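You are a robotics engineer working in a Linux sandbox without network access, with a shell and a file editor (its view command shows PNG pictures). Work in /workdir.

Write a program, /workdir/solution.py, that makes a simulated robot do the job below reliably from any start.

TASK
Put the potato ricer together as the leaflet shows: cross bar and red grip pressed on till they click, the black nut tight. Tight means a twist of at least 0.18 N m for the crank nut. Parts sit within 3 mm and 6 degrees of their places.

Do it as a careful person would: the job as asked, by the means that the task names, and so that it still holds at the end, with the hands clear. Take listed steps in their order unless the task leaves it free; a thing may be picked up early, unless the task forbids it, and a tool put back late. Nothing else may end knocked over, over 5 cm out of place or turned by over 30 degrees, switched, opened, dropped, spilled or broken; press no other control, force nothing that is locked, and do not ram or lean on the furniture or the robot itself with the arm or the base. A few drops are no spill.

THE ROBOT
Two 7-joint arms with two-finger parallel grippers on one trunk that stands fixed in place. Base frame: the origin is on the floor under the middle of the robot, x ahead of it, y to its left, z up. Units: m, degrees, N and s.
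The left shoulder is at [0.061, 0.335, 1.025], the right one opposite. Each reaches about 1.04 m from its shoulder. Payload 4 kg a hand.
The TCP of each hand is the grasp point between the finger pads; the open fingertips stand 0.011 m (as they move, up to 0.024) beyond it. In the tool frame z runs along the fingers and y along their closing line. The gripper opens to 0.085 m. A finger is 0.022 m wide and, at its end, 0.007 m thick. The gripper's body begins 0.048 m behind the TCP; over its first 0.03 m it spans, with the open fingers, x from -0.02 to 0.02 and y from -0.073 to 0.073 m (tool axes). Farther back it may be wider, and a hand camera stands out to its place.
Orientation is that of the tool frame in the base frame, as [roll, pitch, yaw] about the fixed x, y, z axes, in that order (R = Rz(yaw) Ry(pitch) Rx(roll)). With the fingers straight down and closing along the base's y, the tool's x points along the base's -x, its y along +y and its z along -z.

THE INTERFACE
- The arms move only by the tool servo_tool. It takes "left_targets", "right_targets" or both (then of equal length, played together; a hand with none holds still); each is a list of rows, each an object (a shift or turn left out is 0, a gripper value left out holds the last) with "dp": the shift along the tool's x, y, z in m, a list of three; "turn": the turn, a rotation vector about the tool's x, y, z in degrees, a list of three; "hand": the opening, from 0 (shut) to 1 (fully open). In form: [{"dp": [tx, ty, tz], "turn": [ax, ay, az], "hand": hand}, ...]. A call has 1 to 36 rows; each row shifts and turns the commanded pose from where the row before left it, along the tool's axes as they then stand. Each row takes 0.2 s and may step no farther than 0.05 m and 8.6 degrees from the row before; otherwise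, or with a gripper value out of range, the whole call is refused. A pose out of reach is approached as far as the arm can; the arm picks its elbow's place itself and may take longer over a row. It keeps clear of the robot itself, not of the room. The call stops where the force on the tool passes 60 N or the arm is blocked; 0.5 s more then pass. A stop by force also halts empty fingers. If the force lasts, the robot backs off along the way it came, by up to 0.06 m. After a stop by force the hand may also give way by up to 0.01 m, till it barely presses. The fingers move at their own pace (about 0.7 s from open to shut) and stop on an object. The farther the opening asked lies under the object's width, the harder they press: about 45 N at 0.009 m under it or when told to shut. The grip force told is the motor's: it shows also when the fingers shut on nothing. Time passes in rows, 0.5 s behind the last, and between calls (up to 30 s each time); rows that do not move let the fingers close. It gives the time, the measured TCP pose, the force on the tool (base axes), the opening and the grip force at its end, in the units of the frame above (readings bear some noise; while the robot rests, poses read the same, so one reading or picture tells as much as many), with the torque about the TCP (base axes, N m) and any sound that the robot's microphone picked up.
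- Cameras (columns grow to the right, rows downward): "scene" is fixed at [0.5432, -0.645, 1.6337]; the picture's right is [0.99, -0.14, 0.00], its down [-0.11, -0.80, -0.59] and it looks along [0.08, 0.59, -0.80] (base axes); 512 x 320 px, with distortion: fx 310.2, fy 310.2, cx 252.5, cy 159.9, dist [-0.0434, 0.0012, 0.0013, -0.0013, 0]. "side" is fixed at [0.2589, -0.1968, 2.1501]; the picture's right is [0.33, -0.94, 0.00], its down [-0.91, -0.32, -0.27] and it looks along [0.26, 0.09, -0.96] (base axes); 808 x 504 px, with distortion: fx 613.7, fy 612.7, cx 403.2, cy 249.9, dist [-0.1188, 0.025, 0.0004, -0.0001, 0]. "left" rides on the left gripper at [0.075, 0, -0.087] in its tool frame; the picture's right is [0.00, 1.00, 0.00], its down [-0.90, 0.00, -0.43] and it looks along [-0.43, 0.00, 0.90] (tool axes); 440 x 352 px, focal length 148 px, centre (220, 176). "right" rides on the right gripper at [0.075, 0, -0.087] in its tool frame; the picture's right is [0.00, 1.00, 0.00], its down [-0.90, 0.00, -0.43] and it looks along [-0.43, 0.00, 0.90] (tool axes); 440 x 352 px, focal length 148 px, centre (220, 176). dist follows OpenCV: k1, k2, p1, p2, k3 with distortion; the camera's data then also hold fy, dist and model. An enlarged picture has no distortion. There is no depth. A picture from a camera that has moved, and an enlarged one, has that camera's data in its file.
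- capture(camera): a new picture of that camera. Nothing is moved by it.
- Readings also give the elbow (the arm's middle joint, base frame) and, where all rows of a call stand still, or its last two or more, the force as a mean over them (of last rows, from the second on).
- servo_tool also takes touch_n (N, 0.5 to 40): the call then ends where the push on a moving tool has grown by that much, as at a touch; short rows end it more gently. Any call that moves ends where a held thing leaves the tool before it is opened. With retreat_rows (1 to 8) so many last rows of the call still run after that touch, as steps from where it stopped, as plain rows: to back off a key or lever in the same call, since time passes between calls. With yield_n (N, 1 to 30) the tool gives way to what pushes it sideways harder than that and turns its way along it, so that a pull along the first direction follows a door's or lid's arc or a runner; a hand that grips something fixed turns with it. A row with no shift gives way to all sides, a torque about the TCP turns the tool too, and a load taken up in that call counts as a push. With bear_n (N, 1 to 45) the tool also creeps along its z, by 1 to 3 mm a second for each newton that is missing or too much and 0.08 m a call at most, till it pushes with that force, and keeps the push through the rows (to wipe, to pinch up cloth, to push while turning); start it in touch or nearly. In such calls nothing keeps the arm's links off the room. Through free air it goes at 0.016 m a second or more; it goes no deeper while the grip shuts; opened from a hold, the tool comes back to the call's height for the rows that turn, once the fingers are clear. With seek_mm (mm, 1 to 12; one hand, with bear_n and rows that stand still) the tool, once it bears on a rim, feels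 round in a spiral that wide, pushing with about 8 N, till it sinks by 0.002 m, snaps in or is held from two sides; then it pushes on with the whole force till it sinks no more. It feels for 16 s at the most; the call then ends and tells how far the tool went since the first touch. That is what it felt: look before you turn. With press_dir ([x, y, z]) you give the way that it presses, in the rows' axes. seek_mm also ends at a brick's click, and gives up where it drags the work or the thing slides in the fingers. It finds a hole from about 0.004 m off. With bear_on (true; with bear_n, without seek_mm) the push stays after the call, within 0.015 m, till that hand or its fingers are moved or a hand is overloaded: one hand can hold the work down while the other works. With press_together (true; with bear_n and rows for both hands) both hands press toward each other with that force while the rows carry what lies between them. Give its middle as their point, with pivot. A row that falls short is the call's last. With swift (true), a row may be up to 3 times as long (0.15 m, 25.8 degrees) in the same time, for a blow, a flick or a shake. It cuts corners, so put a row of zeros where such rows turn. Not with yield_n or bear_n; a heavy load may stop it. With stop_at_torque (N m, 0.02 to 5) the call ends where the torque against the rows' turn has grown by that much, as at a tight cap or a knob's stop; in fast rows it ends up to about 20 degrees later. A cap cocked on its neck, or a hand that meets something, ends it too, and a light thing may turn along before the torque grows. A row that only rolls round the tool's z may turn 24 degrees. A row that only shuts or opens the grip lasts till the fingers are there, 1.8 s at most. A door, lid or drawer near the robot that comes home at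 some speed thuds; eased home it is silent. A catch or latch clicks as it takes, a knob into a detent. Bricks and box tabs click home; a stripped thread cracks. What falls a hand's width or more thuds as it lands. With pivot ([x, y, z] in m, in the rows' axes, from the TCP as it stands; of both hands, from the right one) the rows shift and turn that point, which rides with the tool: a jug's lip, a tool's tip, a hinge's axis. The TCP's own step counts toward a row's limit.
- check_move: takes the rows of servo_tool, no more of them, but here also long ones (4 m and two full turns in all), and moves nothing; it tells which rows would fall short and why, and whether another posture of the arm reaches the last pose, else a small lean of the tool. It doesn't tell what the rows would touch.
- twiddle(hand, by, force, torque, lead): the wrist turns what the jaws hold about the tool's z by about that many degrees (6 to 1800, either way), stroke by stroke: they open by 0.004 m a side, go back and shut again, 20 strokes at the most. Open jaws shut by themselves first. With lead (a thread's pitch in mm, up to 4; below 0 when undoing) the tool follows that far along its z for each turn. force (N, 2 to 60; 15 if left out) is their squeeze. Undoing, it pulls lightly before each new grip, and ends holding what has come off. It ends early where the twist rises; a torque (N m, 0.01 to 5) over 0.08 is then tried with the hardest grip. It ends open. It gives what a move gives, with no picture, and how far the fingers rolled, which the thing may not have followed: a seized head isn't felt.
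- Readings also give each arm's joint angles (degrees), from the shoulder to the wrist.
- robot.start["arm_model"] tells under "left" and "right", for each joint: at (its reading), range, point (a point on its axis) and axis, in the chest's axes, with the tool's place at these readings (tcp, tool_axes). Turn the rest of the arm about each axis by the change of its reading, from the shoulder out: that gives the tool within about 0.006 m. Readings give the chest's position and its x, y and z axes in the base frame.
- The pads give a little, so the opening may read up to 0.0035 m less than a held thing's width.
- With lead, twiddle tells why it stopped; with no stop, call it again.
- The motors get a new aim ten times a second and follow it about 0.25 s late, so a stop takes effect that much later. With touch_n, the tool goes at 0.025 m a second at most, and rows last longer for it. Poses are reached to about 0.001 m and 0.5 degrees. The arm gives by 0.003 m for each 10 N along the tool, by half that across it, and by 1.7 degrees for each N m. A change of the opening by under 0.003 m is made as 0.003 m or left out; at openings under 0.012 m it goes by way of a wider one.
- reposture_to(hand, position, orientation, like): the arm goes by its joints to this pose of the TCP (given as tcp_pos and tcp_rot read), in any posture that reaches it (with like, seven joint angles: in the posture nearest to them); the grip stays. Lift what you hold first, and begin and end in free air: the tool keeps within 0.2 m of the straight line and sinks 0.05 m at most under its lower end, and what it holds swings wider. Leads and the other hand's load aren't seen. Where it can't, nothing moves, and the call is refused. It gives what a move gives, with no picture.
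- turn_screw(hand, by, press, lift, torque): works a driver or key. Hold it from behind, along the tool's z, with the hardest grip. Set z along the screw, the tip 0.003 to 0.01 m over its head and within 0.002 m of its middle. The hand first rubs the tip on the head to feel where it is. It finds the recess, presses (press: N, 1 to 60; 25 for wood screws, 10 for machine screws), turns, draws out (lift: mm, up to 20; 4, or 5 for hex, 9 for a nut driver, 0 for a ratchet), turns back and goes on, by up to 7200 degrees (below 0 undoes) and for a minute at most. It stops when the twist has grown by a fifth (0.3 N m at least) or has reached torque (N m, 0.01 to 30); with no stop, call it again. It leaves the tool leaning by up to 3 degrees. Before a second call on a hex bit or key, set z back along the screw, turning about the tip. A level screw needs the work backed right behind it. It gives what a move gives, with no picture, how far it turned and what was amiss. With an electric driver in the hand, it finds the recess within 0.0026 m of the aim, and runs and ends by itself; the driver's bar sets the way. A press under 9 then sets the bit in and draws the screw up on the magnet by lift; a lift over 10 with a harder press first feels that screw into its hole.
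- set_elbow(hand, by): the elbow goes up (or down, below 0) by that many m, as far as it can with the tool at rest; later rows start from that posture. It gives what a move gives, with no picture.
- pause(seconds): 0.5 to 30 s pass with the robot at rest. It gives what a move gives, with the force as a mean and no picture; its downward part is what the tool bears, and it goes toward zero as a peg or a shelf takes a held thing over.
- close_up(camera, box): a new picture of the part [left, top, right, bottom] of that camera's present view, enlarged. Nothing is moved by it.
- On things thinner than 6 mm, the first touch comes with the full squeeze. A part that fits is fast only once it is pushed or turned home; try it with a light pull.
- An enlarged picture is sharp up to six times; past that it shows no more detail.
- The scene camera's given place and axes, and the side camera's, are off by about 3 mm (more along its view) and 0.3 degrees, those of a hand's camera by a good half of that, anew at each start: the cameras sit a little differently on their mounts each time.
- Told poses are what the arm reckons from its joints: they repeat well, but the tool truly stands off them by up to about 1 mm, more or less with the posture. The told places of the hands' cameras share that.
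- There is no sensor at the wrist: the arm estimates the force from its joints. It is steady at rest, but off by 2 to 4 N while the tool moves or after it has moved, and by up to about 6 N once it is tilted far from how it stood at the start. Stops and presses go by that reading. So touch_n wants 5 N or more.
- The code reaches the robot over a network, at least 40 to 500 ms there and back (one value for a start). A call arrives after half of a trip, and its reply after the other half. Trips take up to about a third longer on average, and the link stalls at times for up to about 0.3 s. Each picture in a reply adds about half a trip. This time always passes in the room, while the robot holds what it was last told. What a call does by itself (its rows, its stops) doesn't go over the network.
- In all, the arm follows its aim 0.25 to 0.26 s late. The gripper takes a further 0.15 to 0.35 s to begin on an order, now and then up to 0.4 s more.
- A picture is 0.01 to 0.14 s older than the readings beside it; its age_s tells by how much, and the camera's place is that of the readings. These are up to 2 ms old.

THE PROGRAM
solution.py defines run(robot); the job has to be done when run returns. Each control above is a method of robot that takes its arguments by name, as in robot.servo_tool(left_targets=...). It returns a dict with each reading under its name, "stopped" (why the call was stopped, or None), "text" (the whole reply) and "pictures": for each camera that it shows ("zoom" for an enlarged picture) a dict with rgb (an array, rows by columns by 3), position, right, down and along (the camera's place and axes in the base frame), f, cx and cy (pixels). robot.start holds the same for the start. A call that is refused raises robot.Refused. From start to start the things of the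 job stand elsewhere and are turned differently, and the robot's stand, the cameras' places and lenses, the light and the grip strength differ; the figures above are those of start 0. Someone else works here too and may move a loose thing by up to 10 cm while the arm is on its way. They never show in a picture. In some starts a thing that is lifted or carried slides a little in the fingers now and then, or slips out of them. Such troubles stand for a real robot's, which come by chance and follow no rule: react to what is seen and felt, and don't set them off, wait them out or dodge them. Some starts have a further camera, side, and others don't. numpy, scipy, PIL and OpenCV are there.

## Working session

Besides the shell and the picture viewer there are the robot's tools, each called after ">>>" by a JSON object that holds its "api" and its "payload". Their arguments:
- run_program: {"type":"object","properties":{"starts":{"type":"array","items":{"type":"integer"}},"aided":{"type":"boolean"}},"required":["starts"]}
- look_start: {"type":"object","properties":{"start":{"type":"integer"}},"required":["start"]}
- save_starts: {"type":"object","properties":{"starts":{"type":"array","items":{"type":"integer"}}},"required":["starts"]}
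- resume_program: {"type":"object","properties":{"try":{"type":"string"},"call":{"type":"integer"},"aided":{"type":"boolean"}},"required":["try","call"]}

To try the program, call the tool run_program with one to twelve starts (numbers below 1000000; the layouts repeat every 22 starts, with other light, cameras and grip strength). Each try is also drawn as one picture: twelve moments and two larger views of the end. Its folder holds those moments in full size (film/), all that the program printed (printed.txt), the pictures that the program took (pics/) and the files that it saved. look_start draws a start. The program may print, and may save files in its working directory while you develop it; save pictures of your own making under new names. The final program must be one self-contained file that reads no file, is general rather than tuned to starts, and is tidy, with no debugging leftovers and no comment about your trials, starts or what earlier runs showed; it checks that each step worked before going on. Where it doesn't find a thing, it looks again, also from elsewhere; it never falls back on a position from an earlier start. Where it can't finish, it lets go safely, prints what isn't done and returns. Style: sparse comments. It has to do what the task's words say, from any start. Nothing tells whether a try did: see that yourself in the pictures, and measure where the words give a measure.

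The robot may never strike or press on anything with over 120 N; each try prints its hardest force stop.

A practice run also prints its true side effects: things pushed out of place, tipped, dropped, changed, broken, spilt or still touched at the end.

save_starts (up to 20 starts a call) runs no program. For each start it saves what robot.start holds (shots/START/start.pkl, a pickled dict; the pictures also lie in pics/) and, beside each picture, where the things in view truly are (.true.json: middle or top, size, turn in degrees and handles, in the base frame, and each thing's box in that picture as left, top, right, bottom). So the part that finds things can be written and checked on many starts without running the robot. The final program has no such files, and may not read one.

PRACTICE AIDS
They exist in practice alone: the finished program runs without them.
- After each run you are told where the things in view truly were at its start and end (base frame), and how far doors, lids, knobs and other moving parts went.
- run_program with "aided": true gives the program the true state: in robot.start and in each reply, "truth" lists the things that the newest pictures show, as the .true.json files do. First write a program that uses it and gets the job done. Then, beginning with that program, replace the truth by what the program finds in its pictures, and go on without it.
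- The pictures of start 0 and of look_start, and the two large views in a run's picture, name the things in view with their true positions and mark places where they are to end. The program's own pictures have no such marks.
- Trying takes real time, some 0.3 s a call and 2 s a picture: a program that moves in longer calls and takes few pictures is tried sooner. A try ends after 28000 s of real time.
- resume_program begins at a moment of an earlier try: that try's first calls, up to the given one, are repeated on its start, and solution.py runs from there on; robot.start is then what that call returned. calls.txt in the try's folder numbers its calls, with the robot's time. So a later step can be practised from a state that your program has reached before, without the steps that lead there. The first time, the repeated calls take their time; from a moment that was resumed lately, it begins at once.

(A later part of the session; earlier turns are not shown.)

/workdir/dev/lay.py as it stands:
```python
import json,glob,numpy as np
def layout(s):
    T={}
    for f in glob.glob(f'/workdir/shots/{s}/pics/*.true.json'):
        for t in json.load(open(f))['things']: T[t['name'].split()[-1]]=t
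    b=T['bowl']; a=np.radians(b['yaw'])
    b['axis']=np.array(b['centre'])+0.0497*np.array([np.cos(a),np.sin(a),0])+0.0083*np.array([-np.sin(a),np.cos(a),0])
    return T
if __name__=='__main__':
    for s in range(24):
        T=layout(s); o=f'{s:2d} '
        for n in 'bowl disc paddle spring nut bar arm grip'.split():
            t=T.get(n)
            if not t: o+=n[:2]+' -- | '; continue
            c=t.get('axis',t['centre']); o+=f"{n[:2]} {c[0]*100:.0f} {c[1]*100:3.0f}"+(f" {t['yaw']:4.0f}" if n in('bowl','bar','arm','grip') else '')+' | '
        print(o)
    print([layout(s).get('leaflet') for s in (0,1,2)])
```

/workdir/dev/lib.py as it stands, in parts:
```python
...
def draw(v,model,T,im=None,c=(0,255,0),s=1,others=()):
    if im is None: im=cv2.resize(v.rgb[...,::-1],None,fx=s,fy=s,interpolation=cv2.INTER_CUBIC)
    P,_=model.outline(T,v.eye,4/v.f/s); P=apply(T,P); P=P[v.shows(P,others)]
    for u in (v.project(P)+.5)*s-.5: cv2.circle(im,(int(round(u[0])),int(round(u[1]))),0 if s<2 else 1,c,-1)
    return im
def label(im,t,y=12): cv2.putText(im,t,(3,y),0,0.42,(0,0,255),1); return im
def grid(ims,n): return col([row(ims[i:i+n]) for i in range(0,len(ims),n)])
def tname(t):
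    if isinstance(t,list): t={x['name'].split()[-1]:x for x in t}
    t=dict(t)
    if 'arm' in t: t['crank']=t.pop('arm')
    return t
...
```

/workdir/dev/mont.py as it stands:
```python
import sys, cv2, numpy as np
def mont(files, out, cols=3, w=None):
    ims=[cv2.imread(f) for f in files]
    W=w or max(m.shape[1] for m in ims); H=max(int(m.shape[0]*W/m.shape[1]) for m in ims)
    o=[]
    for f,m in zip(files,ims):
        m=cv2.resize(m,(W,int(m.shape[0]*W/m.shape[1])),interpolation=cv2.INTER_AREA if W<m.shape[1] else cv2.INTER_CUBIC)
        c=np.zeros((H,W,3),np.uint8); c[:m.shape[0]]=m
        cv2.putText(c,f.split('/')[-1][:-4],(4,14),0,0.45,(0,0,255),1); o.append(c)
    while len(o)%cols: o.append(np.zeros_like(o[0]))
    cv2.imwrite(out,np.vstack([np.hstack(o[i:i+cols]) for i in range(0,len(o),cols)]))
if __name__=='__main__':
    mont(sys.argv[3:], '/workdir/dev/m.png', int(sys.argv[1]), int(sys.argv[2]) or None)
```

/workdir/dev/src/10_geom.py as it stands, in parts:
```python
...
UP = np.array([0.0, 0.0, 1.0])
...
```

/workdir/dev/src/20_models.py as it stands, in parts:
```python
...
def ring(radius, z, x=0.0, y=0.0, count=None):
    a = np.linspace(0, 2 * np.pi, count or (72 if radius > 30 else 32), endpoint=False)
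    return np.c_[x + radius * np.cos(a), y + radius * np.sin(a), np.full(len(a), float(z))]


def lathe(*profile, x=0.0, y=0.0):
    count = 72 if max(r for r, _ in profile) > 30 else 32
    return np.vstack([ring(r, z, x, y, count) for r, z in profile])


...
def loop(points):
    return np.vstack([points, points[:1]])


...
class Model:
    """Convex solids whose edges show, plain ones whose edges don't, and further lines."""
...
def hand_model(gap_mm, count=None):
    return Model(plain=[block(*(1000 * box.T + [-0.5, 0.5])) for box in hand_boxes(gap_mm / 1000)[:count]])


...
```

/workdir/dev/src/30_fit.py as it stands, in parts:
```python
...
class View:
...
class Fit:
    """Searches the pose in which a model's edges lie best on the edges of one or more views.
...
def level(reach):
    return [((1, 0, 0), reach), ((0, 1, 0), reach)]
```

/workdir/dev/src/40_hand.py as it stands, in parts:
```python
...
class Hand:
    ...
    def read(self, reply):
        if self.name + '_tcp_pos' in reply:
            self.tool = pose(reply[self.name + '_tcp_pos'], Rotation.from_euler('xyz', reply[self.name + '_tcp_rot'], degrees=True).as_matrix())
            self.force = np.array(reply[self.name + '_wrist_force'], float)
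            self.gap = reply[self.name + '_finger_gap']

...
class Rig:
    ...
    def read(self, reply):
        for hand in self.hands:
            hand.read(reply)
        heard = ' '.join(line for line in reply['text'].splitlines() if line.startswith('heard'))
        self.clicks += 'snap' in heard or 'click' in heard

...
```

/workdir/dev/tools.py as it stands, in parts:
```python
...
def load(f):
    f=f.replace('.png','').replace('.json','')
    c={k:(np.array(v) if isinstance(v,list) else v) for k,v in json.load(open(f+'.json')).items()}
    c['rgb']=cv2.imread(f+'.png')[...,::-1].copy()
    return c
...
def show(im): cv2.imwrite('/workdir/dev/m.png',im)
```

View /workdir/runs/021_start1/film.png

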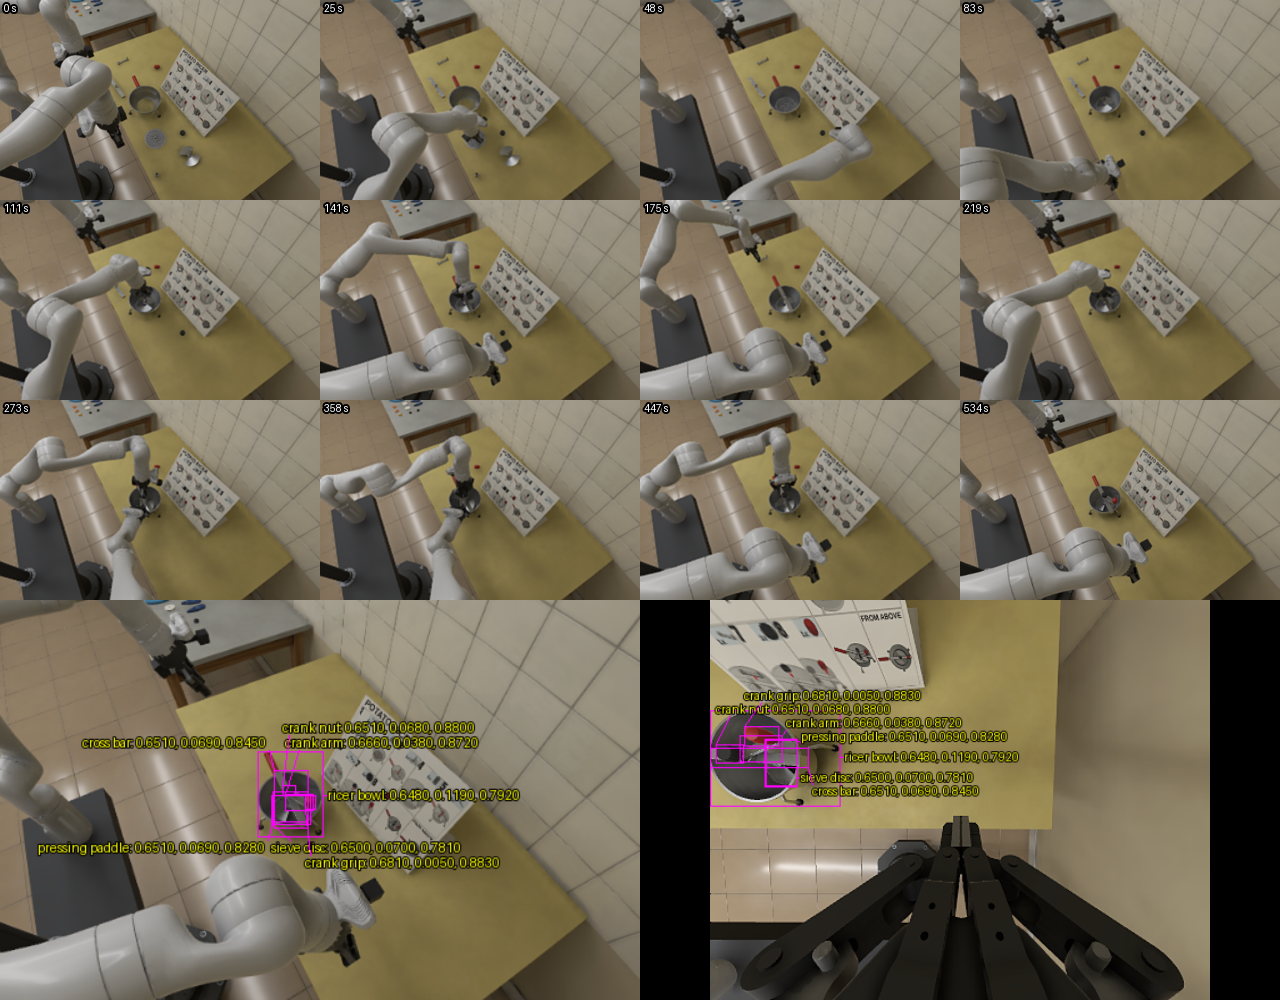

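```bash
cd /workdir; cut -c1-170 runs/021_start7/printed.txt | sed 's/np.float64//g; s/ tilt 0.0\/0//; s/tq  gap//' | grep -v "bowl moved 0\|aligned" | awk '/swing/{n++; if(n%3) next} {print}' | head -120
```

```text
[6|2] calib left 0.61 [ 72.4  -1.5 -83.5]
[6|3] calib right 0.59 [ 74.6  -2.3 -88.6]
[8|8] survey 4 {'bowl': ([0.624, 0.019], -91, 0), 'disc': ([0.617, -0.456], -1, 0), 'paddle': ([0.75, -0.241], 75, 0), 'bar': ([0.597, 0.269], 82, 0), 'crank': ([0.733, 0
[8|8] plan disc right cost 0.4 FINAL [ 0.617 -0.456  0.769] [-15.  -0.   0.] -> [0.624 0.019 0.77 ] [31. -0.  0.] slide [0. 0.]
[15|11]   inspect disc [(0.57), (0.44)] seen 0.51 err [-0.5  0.   0.5] yaw -154.7 z [0.74, 0.763]
[21|16]   held disc 0.53 gap 0.0136 d [-0.5 -0.2  0.7] rot -1.0 | nominal err [-0.3 -0.4 -0.5] yaw -154.7 z [0.74, 0.763]
[28|19]   bowl moved 2.4 score 0.43 err [-2.5 -1. ] yaw -0.7 z [0.74, 0.844]
[28|19]   sight bowl 0.43 seen 0.60 d [-0.4  2.3] err [-2.5 -1. ] yaw -0.7 z [0.74, 0.844]
[28|20]   held disc 0.48 gap 0.0136 d [-0.7 -0.3  0.7] rot 0.2 | nominal err [-0.2 -0.6 -0.5] yaw -154.9 tilt 0.3/0 z [0.858, 0.882]
[34|25]    feel True f [ 1.4 -1.9 -0.7] h 4.7
[39|26]    * the right tool went since the first touch: [0.0005, -0.0004, -0.0051] | stopped in row 4 (right hand): it sank and bears again, or is held from two sides; th
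[39|26]    bear 10 {'seek_mm': 3} f [ 0.3 -0.5  2.4] h -0.2
[40|27]    bear 8 {} f [-1.2 -2.2  8. ] h -0.2
[44|30] plan paddle right cost 0.3 FINAL [ 0.749 -0.241  0.812] [-15.  10.   0.] -> [0.625 0.021 0.773] [61. 10.  0.] slide [0. 0.]
[48|34]   inspect paddle [(0.58), (0.51)] seen 0.91 err [-0.8  0.6  0.5] yaw 0.0 z [0.74, 0.849]
[56|39]   held paddle 0.51 gap 0.0099 d [-0.2 -0.4  0.9] rot 0.6 | nominal err [-0.9  0.5  0.5] yaw 0.0 z [0.74, 0.849]
[62|43]   sight disc 0.35 seen 0.57 d [-0.   0.7] err [-0.8 -0.5  0.5] yaw -155.2 z [0.77, 0.793]
[62|44]   held paddle 0.50 gap 0.0099 d [-0.1 -0.7  1.5] rot 0.2 | nominal err [-0.5 -0.2  0.1] yaw -0.3 tilt 0.1/0 z [0.857, 0.966]
[69|48]    feel True f [ 0.6 -1.3  1.9] h -0.0
[70|49]    bear 8 {} f [-1.  -2.7  7.5] h -0.0
[74|53] plan spring right cost 0.1 FINAL [ 0.63  -0.183  0.786] [15. 10.  0.] -> [0.625 0.022 0.801] [28. 10.  0.] slide [0. 0.]
[77|55]   inspect spring [(0.35)] seen 1.00 err [-0.9  0.6 -0.5] yaw -118.8 z [0.74, 0.781]
[86|64]   held spring 0.42 gap 0.0167 d [-1.7  0.1  2.2] rot -3.5 | nominal err [ 0.2  0.3 -1.5] yaw -119.8 z [0.74, 0.781]
[91|68]   sight paddle 0.26 seen 1.00 d [0.5 1.1] err [-0.4  0.5  0.5] yaw -0.4 z [0.773, 0.882]
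[91|69]   held spring 0.45 gap 0.0164 d [-1.6 -0.1  1.1] rot -3.2 | nominal err [ 0.1  0.9 -1.9] yaw -119.8 tilt 0.3/0 z [0.896, 0.937]
[101|74]    feel False f [-0.4 -0.2  2.3] h -3.7
[102|75]    bear 8 {} f [-1.7 -1.2  7.7] h -3.7
[106|79] plan bar left cost 1.4 FINAL [0.597 0.269 0.768] [82. -0.  0.] -> [0.626 0.023 0.834] [-91.  -0.   0.] slide [0. 0.]
[113|84]   inspect bar [(0.53), (0.5)] seen 0.50 err [ 1.4 -1.8  0. ] yaw -179.8 z [0.74, 0.764]
[121|91]   held bar 0.51 gap 0.0217 d [-0.6  0.3  0.4] rot 0.1 | nominal err [ 0.2 -1.8  0. ] yaw -179.8 z [0.74, 0.764]
[129|94]   bowl moved 2.2 score 0.63 err [-0.1  0.1] yaw -0.3 z [0.74, 0.844]
[129|95]   sight paddle 0.21 seen 1.00 d [-1.1 -1.1] err [0.4 0.5 0.5] yaw -0.4 z [0.773, 0.882]
[129|96]   held bar 0.45 gap 0.0217 d [ 0.4  0.1 -0.1] rot -1.1 | nominal err [0.4 2.1 1. ] yaw 179.9 tilt 0.1/0 z [0.881, 0.906]
[137|101]    feel True f [-0.9 -2.7  1.2] h 1.0
[139|102]    bear 18 {} f [-5.  -0.3 16.9] h 0.5
[152|115]    feel True f [-2.9 -0.4  1.2] [0.6259 0.0202 0.8837]
[154|116]    * heard: snap
[154|116]    bear 22 {} f [-7.5  2.4 20.7] [0.6257 0.0201 0.8822]
[158|121] plan crank left cost 0.8 FINAL [0.732 0.268 0.768] [68. 10.  0.] -> [0.626 0.023 0.859] [-29.  10.   0.] slide [0. 0.]
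[164|124]   inspect crank [(0.42), (0.26), (0.41)] seen 0.65 err [ 0.9 -0.1 -0. ] yaw -0.8 z [0.74, 0.768]
[170|129]   held crank 0.41 gap 0.022 d [-1.5 -0.1  1.1] rot 1.2 | nominal err [ 1.1 -0.2 -0. ] yaw -0.8 z [0.74, 0.768]
[176|132]   bowl moved 1.4 score 0.63 err [-1.1 -0.8] yaw -0.4 z [0.74, 0.844]
[176|133]   sight paddle 0.29 seen 0.88 d [-0.2  0.1] err [-1.2  0.3  0.5] yaw -0.1 z [0.773, 0.882]
[176|134]   held crank 0.35 gap 0.022 d [-0.8 -0.1 -0.4] rot 2.7 | nominal err [ 0.1  0.4 -0.1] yaw -0.1 tilt 0.2/0 z [0.894, 0.922]
[181|136]    feel True f [-1.8 -0.3  1.7] h 0.8
[183|137]    bear 8 {} f [-1.7  0.   7.1] h 0.8
[187|141] plan nut right cost 1.5 FINAL [ 0.776 -0.059  0.769] [60. 30.  0.] -> [0.625 0.022 0.877] [32. 30.  0.] slide [0. 0.]
[196|145]   inspect nut [(0.44)] seen 1.00 err [-0.3  0.1  0. ] yaw -132.8 z [0.74, 0.758]
[203|151]   held nut 0.41 gap 0.0291 d [-0.1 -0.4 -0.1] rot -0.3 | nominal err [-0.5 -0.4  0. ] yaw -133.8 z [0.74, 0.758]
[208|154]   bowl moved 1.2 score 0.57 err [-2.1 -1.5] yaw -0.5 z [0.74, 0.844]
[208|155]   sight paddle 0.24 seen 0.33 d [1.3 0.4] err [-1.   0.   0.5] yaw 0.0 z [0.773, 0.882]
[208|156]   held nut 0.39 gap 0.0291 d [-0.3 -0.2 -0.3] rot -0.6 | nominal err [-0.2  0.1 -0.4] yaw -132.9 tilt 0.2/0 z [0.895, 0.913]
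[215|161]    feel True f [ 0.6 -2.2  2.3] h -0.5
[216|162]    bear 8 {} f [-1.3 -3.3  8.6] h -0.6
[220|166] pair left -133
[226|169]   bowl moved 1.0 score 0.68 err [-1.2 -1.3] yaw -0.4 z [0.74, 0.844]
[226|170]   nut left 0.21 err [-0.1 -0.5 -0. ] yaw -132.9 z [0.877, 0.895] crank -29.9 err [ 0.5 -0.7  3. ] yaw -0.9 tilt 0.0/5 z [0.851, 0.888]
[227|171] pair left -133
[254|186]    swing -109 t0 post [-1.3 -0.7  0.4]  0.0295
[272|193]    swing -109 t0 post [-1.7 -0.9  0.7]  0.0295
[288|200]    swing -109 t0 post [-1.1 -0.8  0.1]  0.0301
[306|208]    swing -109 t0 post [-0.7 -0.8  0.6]  0.0295
[322|215]    swing -109 t0 post [-0.3 -1.2  1. ]  0.0291
[339|222]    swing -109 t0 post [-0.4  0.1  1.1]  0.0291
[357|229]    swing -109 t0 post [-0.3 -0.3  1.1]  0.0295
[374|236]    swing -109 t0 post [-0.1 -0.2  1.2]  0.0301
[390|243]    swing -109 t0 post [ 0.  -0.6  0.2]  0.0295
[407|250]    swing -109 t0 post [ 0.2 -0.4  0.6]  0.0288
[425|258]    swing -109 t0 post [-7.4  3.3  2.2]  0.0291
[435|264]   bowl moved 1.0 score 0.67 err [-1.  -0.3] yaw -0.4 z [0.74, 0.844]
[435|265] fail over_nut 0.19
Trying again: the nut is not on its stud.
[439|270] survey 4 {'bowl': ([0.625, 0.022], -91, 0), 'grip': ([0.512, 0.248], 120, 83)}
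[444|273]   nut left 0.20 err [-0.2 -0.5 -0. ] yaw -4.9 z [0.871, 0.889] crank -117.8 err [-0.5  1.1 -0. ] yaw 1.2 tilt 0.0/0 z [0.859, 0.887]
[457|283]   nut left 0.22 err [-0.7 -0.1 -0. ] yaw -60.9 z [0.871, 0.889] crank -62.8 err [-1.2  0.6 -0. ] yaw 0.2 tilt 0.0/0 z [0.859, 0.887]
[457|283] plan grip left cost 13.4 stage [0.525 0.227 0.766] [-60.  -0.   0.] -> [0.606 0.306 0.751] [45. -0.  0.] slide [0. 0.]
[462|285]   inspect grip [(0.55), (0.29)] seen 1.00 err [-1.2 -1.2  0.3] yaw 94.3 tilt 83.0/85 z [0.732, 0.774]
[469|290]   held grip 0.41 gap 0.0273 d [ 1.1 -0.  -2.3] rot 1.5 | nominal err [ 0.7 -0.2  0.3] yaw 95.3 tilt 83.0/85 z [0.732, 0.775]
[474|293]   held grip 0.44 gap 0.0273 d [ 0.8  0.  -2.7] rot 1.5 | nominal err [ 0.9  0.2 -0.5] yaw 95.1 tilt 83.0/84 z [0.751, 0.794]
[477|295]    feel True f [-2.7 -0.9  0.1] h -114.8
[479|297] plan grip left cost 7.9 stage [0.627 0.327 0.768] [ 45. -30.   0.] -> [ 0.56 -0.12  0.74] [-15.  53.   0.] slide [0. 0.]
[481|299]   inspect grip [(0.44), (0.3)] seen 1.00 err [-0.  -0.7  0.3] yaw 93.5 tilt 83.0/85 z [0.732, 0.774]
[488|304]   held grip 0.35 gap 0.0273 d [ 1.5  0.2 -2.8] rot -6.3 | nominal err [-0.6 -0.1  0.3] yaw 93.5 tilt 83.0/85 z [0.732, 0.774]
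[495|307]   held grip 0.50 gap 0.0273 d [ 4.9  0.1 -7.7] rot -0.7 | nominal err [ 0.7 -0.2 -0.1] yaw 132.0 tilt 0.0/2 z [0.76, 0.801]
[498|309]    feel True f [-2.7 -1.5  2.5] h -118.4
[500|311] plan grip right cost 0.1 FINAL [ 0.559 -0.12   0.781] [30. 10.  0.] -> [ 0.658 -0.041  0.865] [30. 10.  0.] slide [0. 0.]
[509|316]   inspect grip [(0.36)] seen 1.00 err [-0.6 -0.2  0.5] yaw 132.0 z [0.74, 0.779]
[516|322]   held grip 0.35 gap 0.0276 d [ 1.1 -0.4 -1.9] rot 1.7 | nominal err [-0.4 -0.6 -0.5] yaw 132.0 z [0.74, 0.779]
[519|325]   bowl moved 1.3 score 0.46 err [-2.3 -1.6] yaw -0.6 z [0.74, 0.844]
[519|326]   sight crank 0.40 seen 0.59 d [0.9 0.8] err [-1.8  1.1 -0. ] yaw 1.2 z [0.859, 0.887]
[519|327]   held grip 0.37 gap 0.0276 d [ 0.7 -0.5 -1.7] rot 1.9 | nominal err [-0.6  0.1 -0.3] yaw 132.0 z [0.899, 0.938]
[526|332]    feel False f [ 1.5 -1.8  6.1] h -0.4
[528|333]    bear 18 {} f [ 0.2 -2.5 16.3] h -1.0
[541|346]    feel True f [-0.8 -0.6  1.7] [ 0.6648 -0.0386  0.9291]
[543|347]    bear 22 {} f [-1.3 -0.9 20.7] [ 0.6661 -0.0381  0.9282]
[545|348]    * heard: snap
[545|348]    bear 32 {} f [-2.5 -3.2 31.8] [ 0.6667 -0.0383  0.9272]
[551|356]   nut right 0.21 err [-1.9 -0.1 -0. ] yaw -63.9 tilt 0.0/1 z [0.87, 0.889] crank 89.1 err [-20.4  64.1   1. ] yaw 148.1 tilt 0.0/1 z [0.857, 0.887]
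[570|365]   bowl moved 1.8 score 0.44 err [-1.9  0.2] yaw -0.2 z [0.74, 0.844]
[570|366]   nut right 0.21 err [-0.8 -0.3 -0. ] yaw 117.3 tilt 0.0/1 z [0.87, 0.889] crank 122.3 err [-3.2  3.7  1. ] yaw 2.3 tilt 0.0/1 z [0.857, 0.887]
[587|375]   bowl moved 1.4 score 0.44 err [-2.3 -1.1] yaw -0.5 z [0.74, 0.844]
[587|376]   nut right 0.21 err [-0.4  0.4 -0. ] yaw -30.0 tilt 0.0/1 z [0.87, 0.889] crank 89.1 err [ 0.2 70.5  1. ] yaw -176.9 tilt 0.0/1 z [0.857, 0.887]
[607|386]   nut right 0.21 err [-1.6  0.5 -0. ] yaw 150.1 tilt 0.0/1 z [0.87, 0.889] crank 83.5 err [-0.9  2.1  1. ] yaw -2.5 tilt 0.0/1 z [0.857, 0.887]
[626|396]   bowl moved 1.3 score 0.47 err [-2.8 -0.5] yaw -0.7 z [0.74, 0.844]
[626|397] fail over_nut 0.2
Trying again: the nut is not on its stud.
[630|402] survey 4 {'bowl': ([0.622, 0.021], -92, 0)}
[634|404]   bowl moved 1.7 score 0.64 err [-1.1 -0.3] yaw -0.6 z [0.74, 0.844]
[634|405]   nut left 0.22 err [ 0.1 -0.7 -0. ] yaw -35.1 tilt 0.0/1 z [0.87, 0.889] crank 88.6 err [-2.  71.7  1. ] yaw 177.6 tilt 0.0/1 z [0.857, 0.887]
[655|416]   bowl moved 1.4 score 0.64 err [-1.1 -1.2] yaw 0.1 z [0.74, 0.844]
[655|417]   nut left 0.21 err [-0.   0.2 -0. ] yaw 145.6 tilt 0.0/1 z [0.87, 0.889] crank 88.7 err [-0.6  3.6  1. ] yaw -2.3 tilt 0.0/1 z [0.857, 0.887]
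[673|427]   nut left 0.22 err [-0.4 -0.7 -0. ] yaw -34.5 tilt 0.0/1 z [0.87, 0.889] crank 88.2 err [-0.5 70.8  1. ] yaw 178.2 tilt 0.0/1 z [0.857, 0.887]
[693|436]   bowl moved 1.2 score 0.60 err [-1.3 -0.4] yaw -0.5 z [0.74, 0.844]
[693|437]   nut left 0.22 err [-0.3 -0.2 -0. ] yaw 146.0 tilt 0.0/1 z [0.87, 0.889] crank 87.8 err [-0.3 -0.2  1. ] yaw -2.2 tilt 0.0/1 z [0.857, 0.887]
[712|448] fail over_nut 0.19
Trying again: the nut is not on its stud.
[717|454] survey 4 {'bowl': ([0.622, 0.019], -92, 0)}
[722|458]   nut left 0.20 err [-0.3  0.3 -0. ] yaw -35.0 tilt 0.0/1 z [0.87, 0.889] crank 87.7 err [-0.6 68.3  1. ] yaw 177.7 tilt 0.0/1 z [0.858, 0.887]
[743|468]   bowl moved 1.0 score 0.64 err [-0.7 -0.3] yaw 0.3 z [0.74, 0.844]
[743|469]   nut left 0.21 err [-0.5  0.3 -0. ] yaw 145.8 tilt 0.0/1 z [0.87, 0.889] crank 87.6 err [-0.6 -3.2  1. ] yaw -1.4 tilt 0.0/1 z [0.857, 0.887]
```

```bash
cd /workdir; ls runs/021_start7 | grep jpg | tr '\n' ' '; ls runs/021_start7/pics | head -5; du -sh runs/021_start7; df -h . | tail -1; python dev/mont.py 4 400 $(ls runs/021_start7/dbg*_nut.jpg | grep -v "insp\|held\|sight" | sed -n '1p;2p;4p;5p') $(ls runs/021_start7/dbg*held_grip.jpg) $(ls runs/021_start1/dbg*held_grip.jpg | tail -2)
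```

```text
dbg_001_insp_disc.jpg dbg_002_held_disc.jpg dbg_003_sight_disc.jpg dbg_004_held_disc.jpg dbg_005_insp_paddle.jpg dbg_006_held_paddle.jpg dbg_007_sight_paddle.jpg dbg_008_held_paddle.jpg dbg_009_insp_spring.jpg dbg_010_held_spring.jpg dbg_011_sight_spring.jpg dbg_012_held_spring.jpg dbg_013_insp_bar.jpg dbg_014_held_bar.jpg dbg_015_sight_bar.jpg dbg_016_held_bar.jpg dbg_017_insp_crank.jpg dbg_018_held_crank.jpg dbg_019_sight_crank.jpg dbg_020_held_crank.jpg dbg_021_insp_nut.jpg dbg_022_held_nut.jpg dbg_023_sight_nut.jpg dbg_024_held_nut.jpg dbg_025_nut.jpg dbg_026_FAILover_nut.jpg dbg_027_nut.jpg dbg_028_nut.jpg dbg_029_insp_grip.jpg dbg_030_held_grip.jpg dbg_031_held_grip.jpg dbg_032_insp_grip.jpg dbg_033_held_grip.jpg dbg_034_held_grip.jpg dbg_035_insp_grip.jpg dbg_036_held_grip.jpg dbg_037_sight_grip.jpg dbg_038_held_grip.jpg dbg_039_nut.jpg dbg_040_nut.jpg dbg_041_nut.jpg dbg_042_nut.jpg dbg_043_FAILover_nut.jpg dbg_044_nut.jpg dbg_045_nut.jpg dbg_046_nut.jpg dbg_047_nut.jpg dbg_048_FAILover_nut.jpg dbg_049_nut.jpg dbg_050_nut.jpg dbg_051_nut.jpg dbg_052_nut.jpg dbg_053_FAILover_nut.jpg dbg_054_FAILover_nut.jpg dbg_055_nut.jpg dbg_056_nut.jpg dbg_057_FAILover_nut.jpg dbg_058_nut.jpg dbg_059_nut.jpg dbg_060_nut.jpg dbg_061_nut.jpg 000_left.json
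000_left.png
000_right.json
000_right.png
000_scene.json
66M	runs/021_start7
/dev/vda        252G  1.9G   80G   3% /
```

View /workdir/dev/m.png

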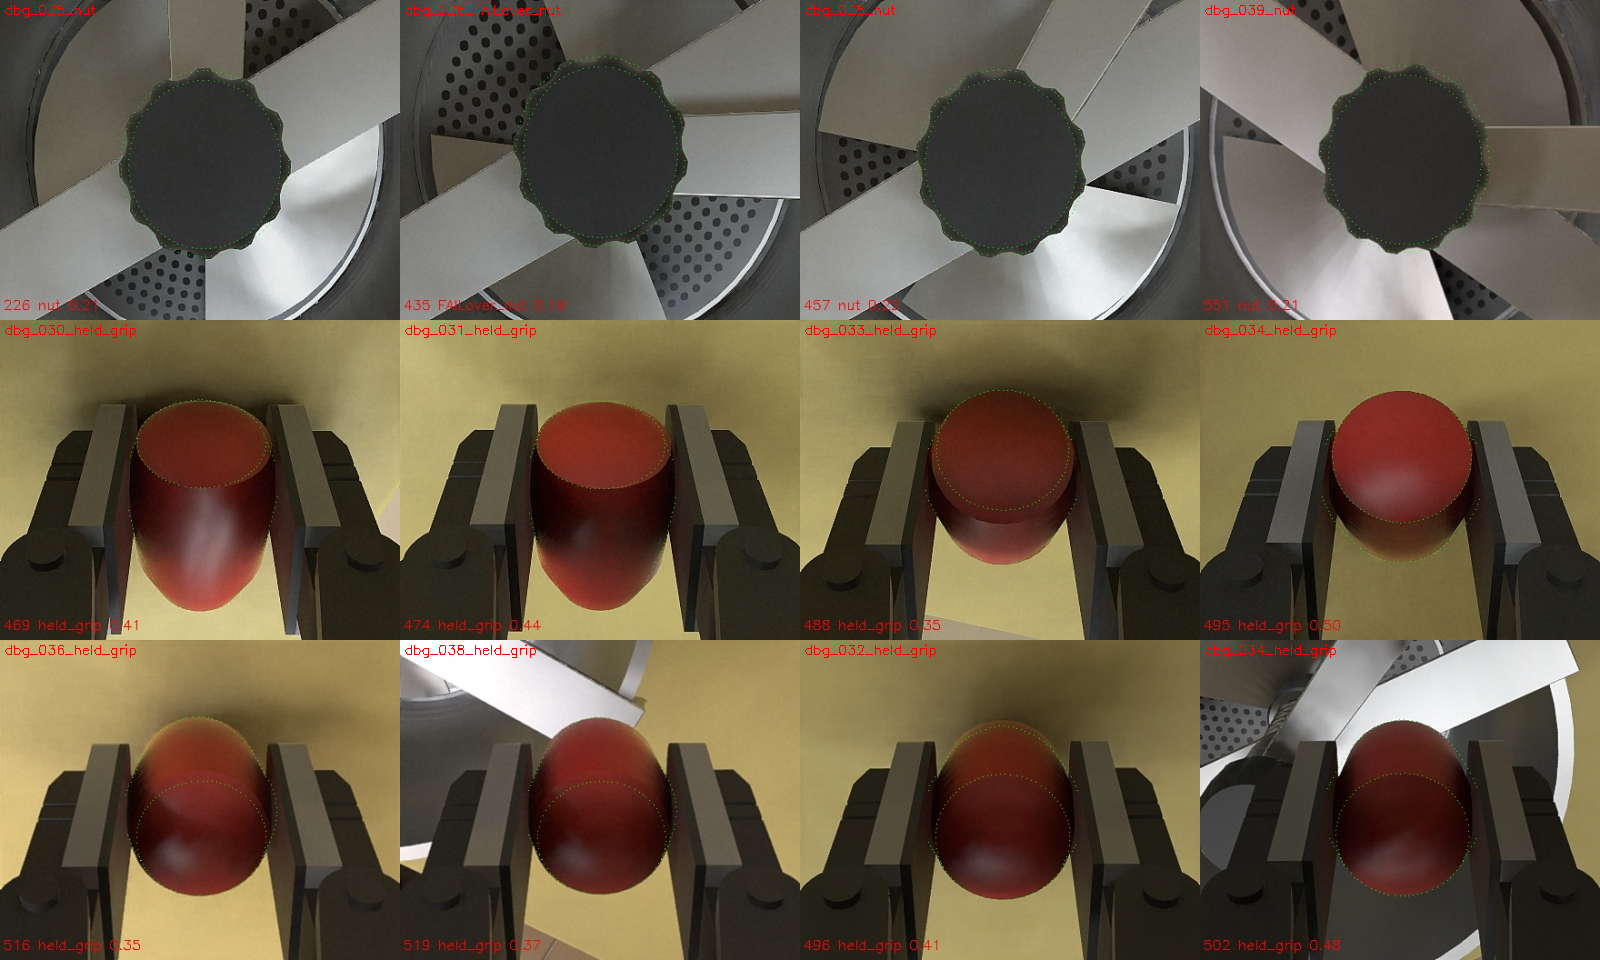

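```bash
cd /workdir; cat > dev/t7.py <<'E'
exec(open('/workdir/dev/lib.py').read())
from scipy.optimize import minimize
def ld(f):
    d=pickle.load(open(f,'rb')); return d
fs=sorted(glob.glob('runs/021_start*/dbg*held_grip.pkl'))
D=[]
for f in fs:
    d=ld(f); tool,gap,held=[h for h in d['hands'] if h[2]][0]
    v=View(d['views'][0],blockers=[(hand_model(round(gap*1000),11),tool)])
    D.append((v,tool,tool@held[1]))
def mk(p): return Model([lathe((p[0],0),(p[1],12),(p[2],p[3]),(p[4],p[5]),(p[6],38.2),(0.5,39))])
def score(p,show_=False):
    m=mk(p); s=0; ims=[]
    for v,tool,T in D:
        x,y,z=tool[:3,:3].T
        f=Fit([v],m,T,[(x,.0012),(y,.0008),(z,.0008)],[(y,2)],stiffness=.01); s+=f.score
        if show_: ims.append(label(draw(v,m,f.T),f'{f.score:.2f}'))
    if show_: show(grid(ims[:8],4))
    return s/len(D)
p=np.array([10.3,12.5,14,26,11,35,6.]); best=score(p); print(best)
for it in range(2):
  for k,st in enumerate([.3,.4,.3,2,.5,1,1.5]):
    for sg in (1,-1):
        while True:
            q=p.copy(); q[k]+=sg*st/(it+1); s=score(q)
            if s>best+1e-4: p,best=q,s
            else: break
  print(p,best)
score(p,True)
E
time python dev/t7.py
```

```text
0.3421462267637253
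[ 9.7 12.9 14.6 26.  11.  35.   6. ] 0.4713656038045883
[ 9.85 12.9  14.45 26.   11.   35.    6.  ] 0.47601066827774047
real	0m33.014s
user	0m29.115s
sys	0m0.295s
```

View /workdir/dev/m.png

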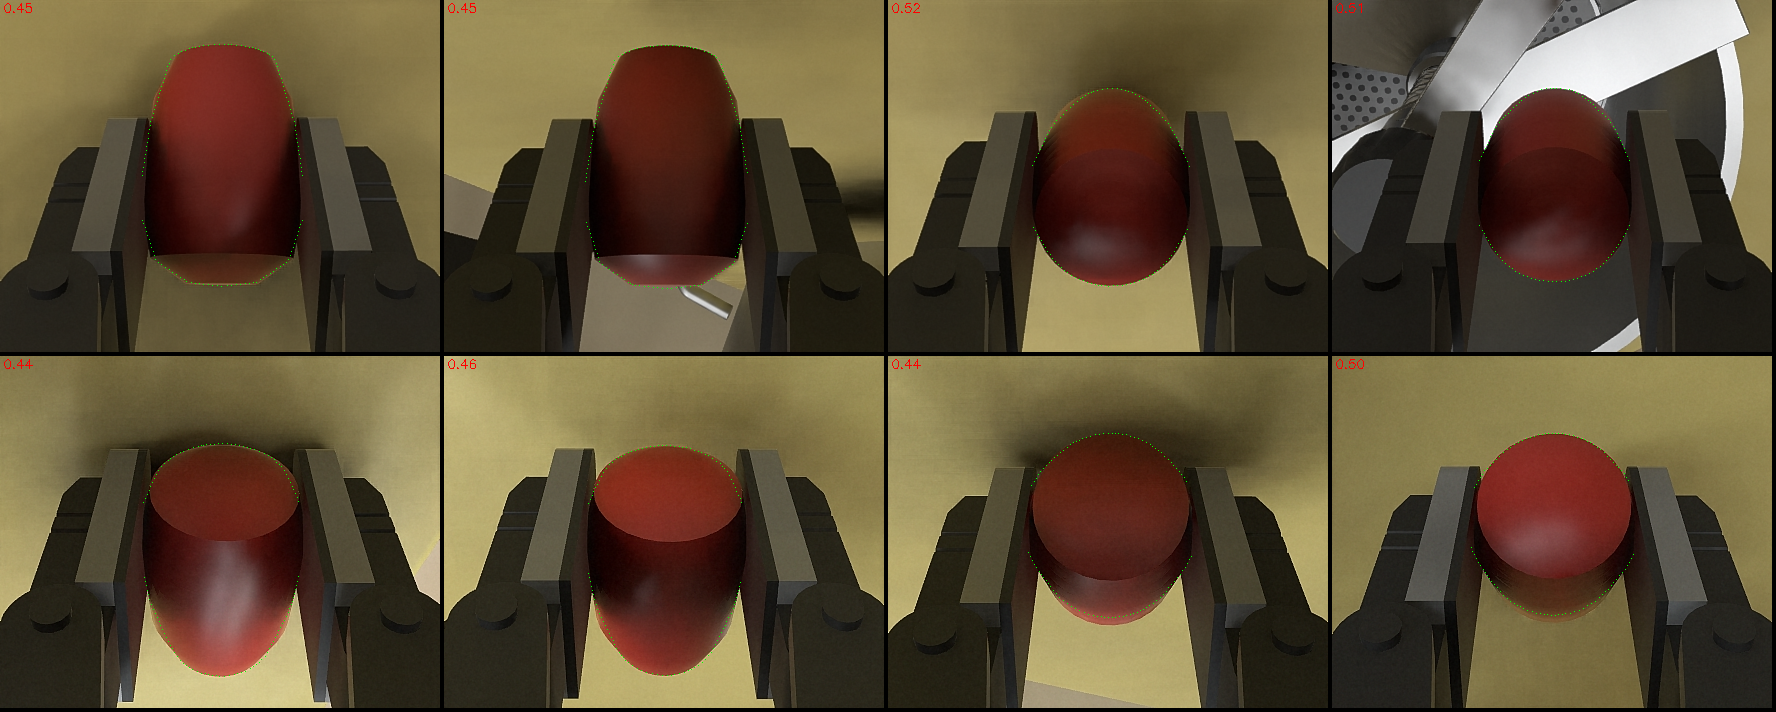

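```bash
cd /workdir; sed -i 's/^def mk(p).*/def mk(p): return Model([lathe((p[0],0),(p[1],12),(p[2],p[3]),(p[4],p[5]),(p[6],38.6))],lines=[loop(ring(p[4]+.1,p[5]))])/; s/^p=np.array.*best=score(p)/p=np.array([9.8,12.8,14.2,26,12.4,35,5.]); best=score(p)/' dev/t7.py; python dev/t7.py; cp dev/m.png dev/m1.png
cat > dev/t8.py <<'E'
exec(open('/workdir/dev/lib.py').read())
fs=sorted(glob.glob('runs/021_start*/dbg*_nut.pkl'))
fs=[f for f in fs if 'sight' not in f and 'held' not in f][::3]
D=[]
for f in fs:
    d=pickle.load(open(f,'rb')); T=d['T'].copy(); T[2,3]=tname(d['truth'])['nut']['foot_top_z'][0]
    D.append((View(d['views'][0]),T))
def lobes(r,a,z):
    t=np.linspace(0,2*np.pi,73); R=r+a*np.cos(12*t); return np.c_[R*np.cos(t),R*np.sin(t),0*t+z]
def mk(p): return Model(plain=[lathe((p[0]-p[1],0),(p[0]-p[1],p[2]),(p[3],18))],lines=[lobes(p[0],p[1],0),lobes(p[0],p[1],p[2]),loop(ring(p[3],18))])
def score(p,show_=False):
    m=mk(p); s=0; ims=[]
    for v,T in D:
        f=Fit([v],m,T,level(.002),[(UP,15)],stiffness=0); s+=f.score
        if show_: ims.append(label(draw(v,m,f.T),f'{f.score:.2f}'))
    if show_: show(grid(ims[:8],4))
    return s/len(D)
p=np.array([14.3,.7,14.5,13]); best=score(p); print(best)
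for it in range(2):
  for k,st in enumerate([.2,.15,1,.3]):
    for sg in (1,-1):
        while True:
            q=p.copy(); q[k]+=sg*st/(it+1); s=score(q)
            if s>best+1e-4: p,best=q,s
            else: break
  print(p,best)
score(p,True)
E
python dev/t8.py; cp dev/m.png dev/m2.png; python dev/mont.py 1 1400 dev/m1.png dev/m2.png
```

```text
0.4003801137208939
[ 8.3 13.2 14.2 26.  11.9 35.   5. ] 0.5294860005378723
[ 8.45 13.2  13.9  26.   11.9  35.    5.75] 0.5387820124626159
0.3290241536769
[14.5   0.55 14.5  13.  ] 0.3784575950015675
[14.5    0.625 15.    13.15 ] 0.3910467191175981
```

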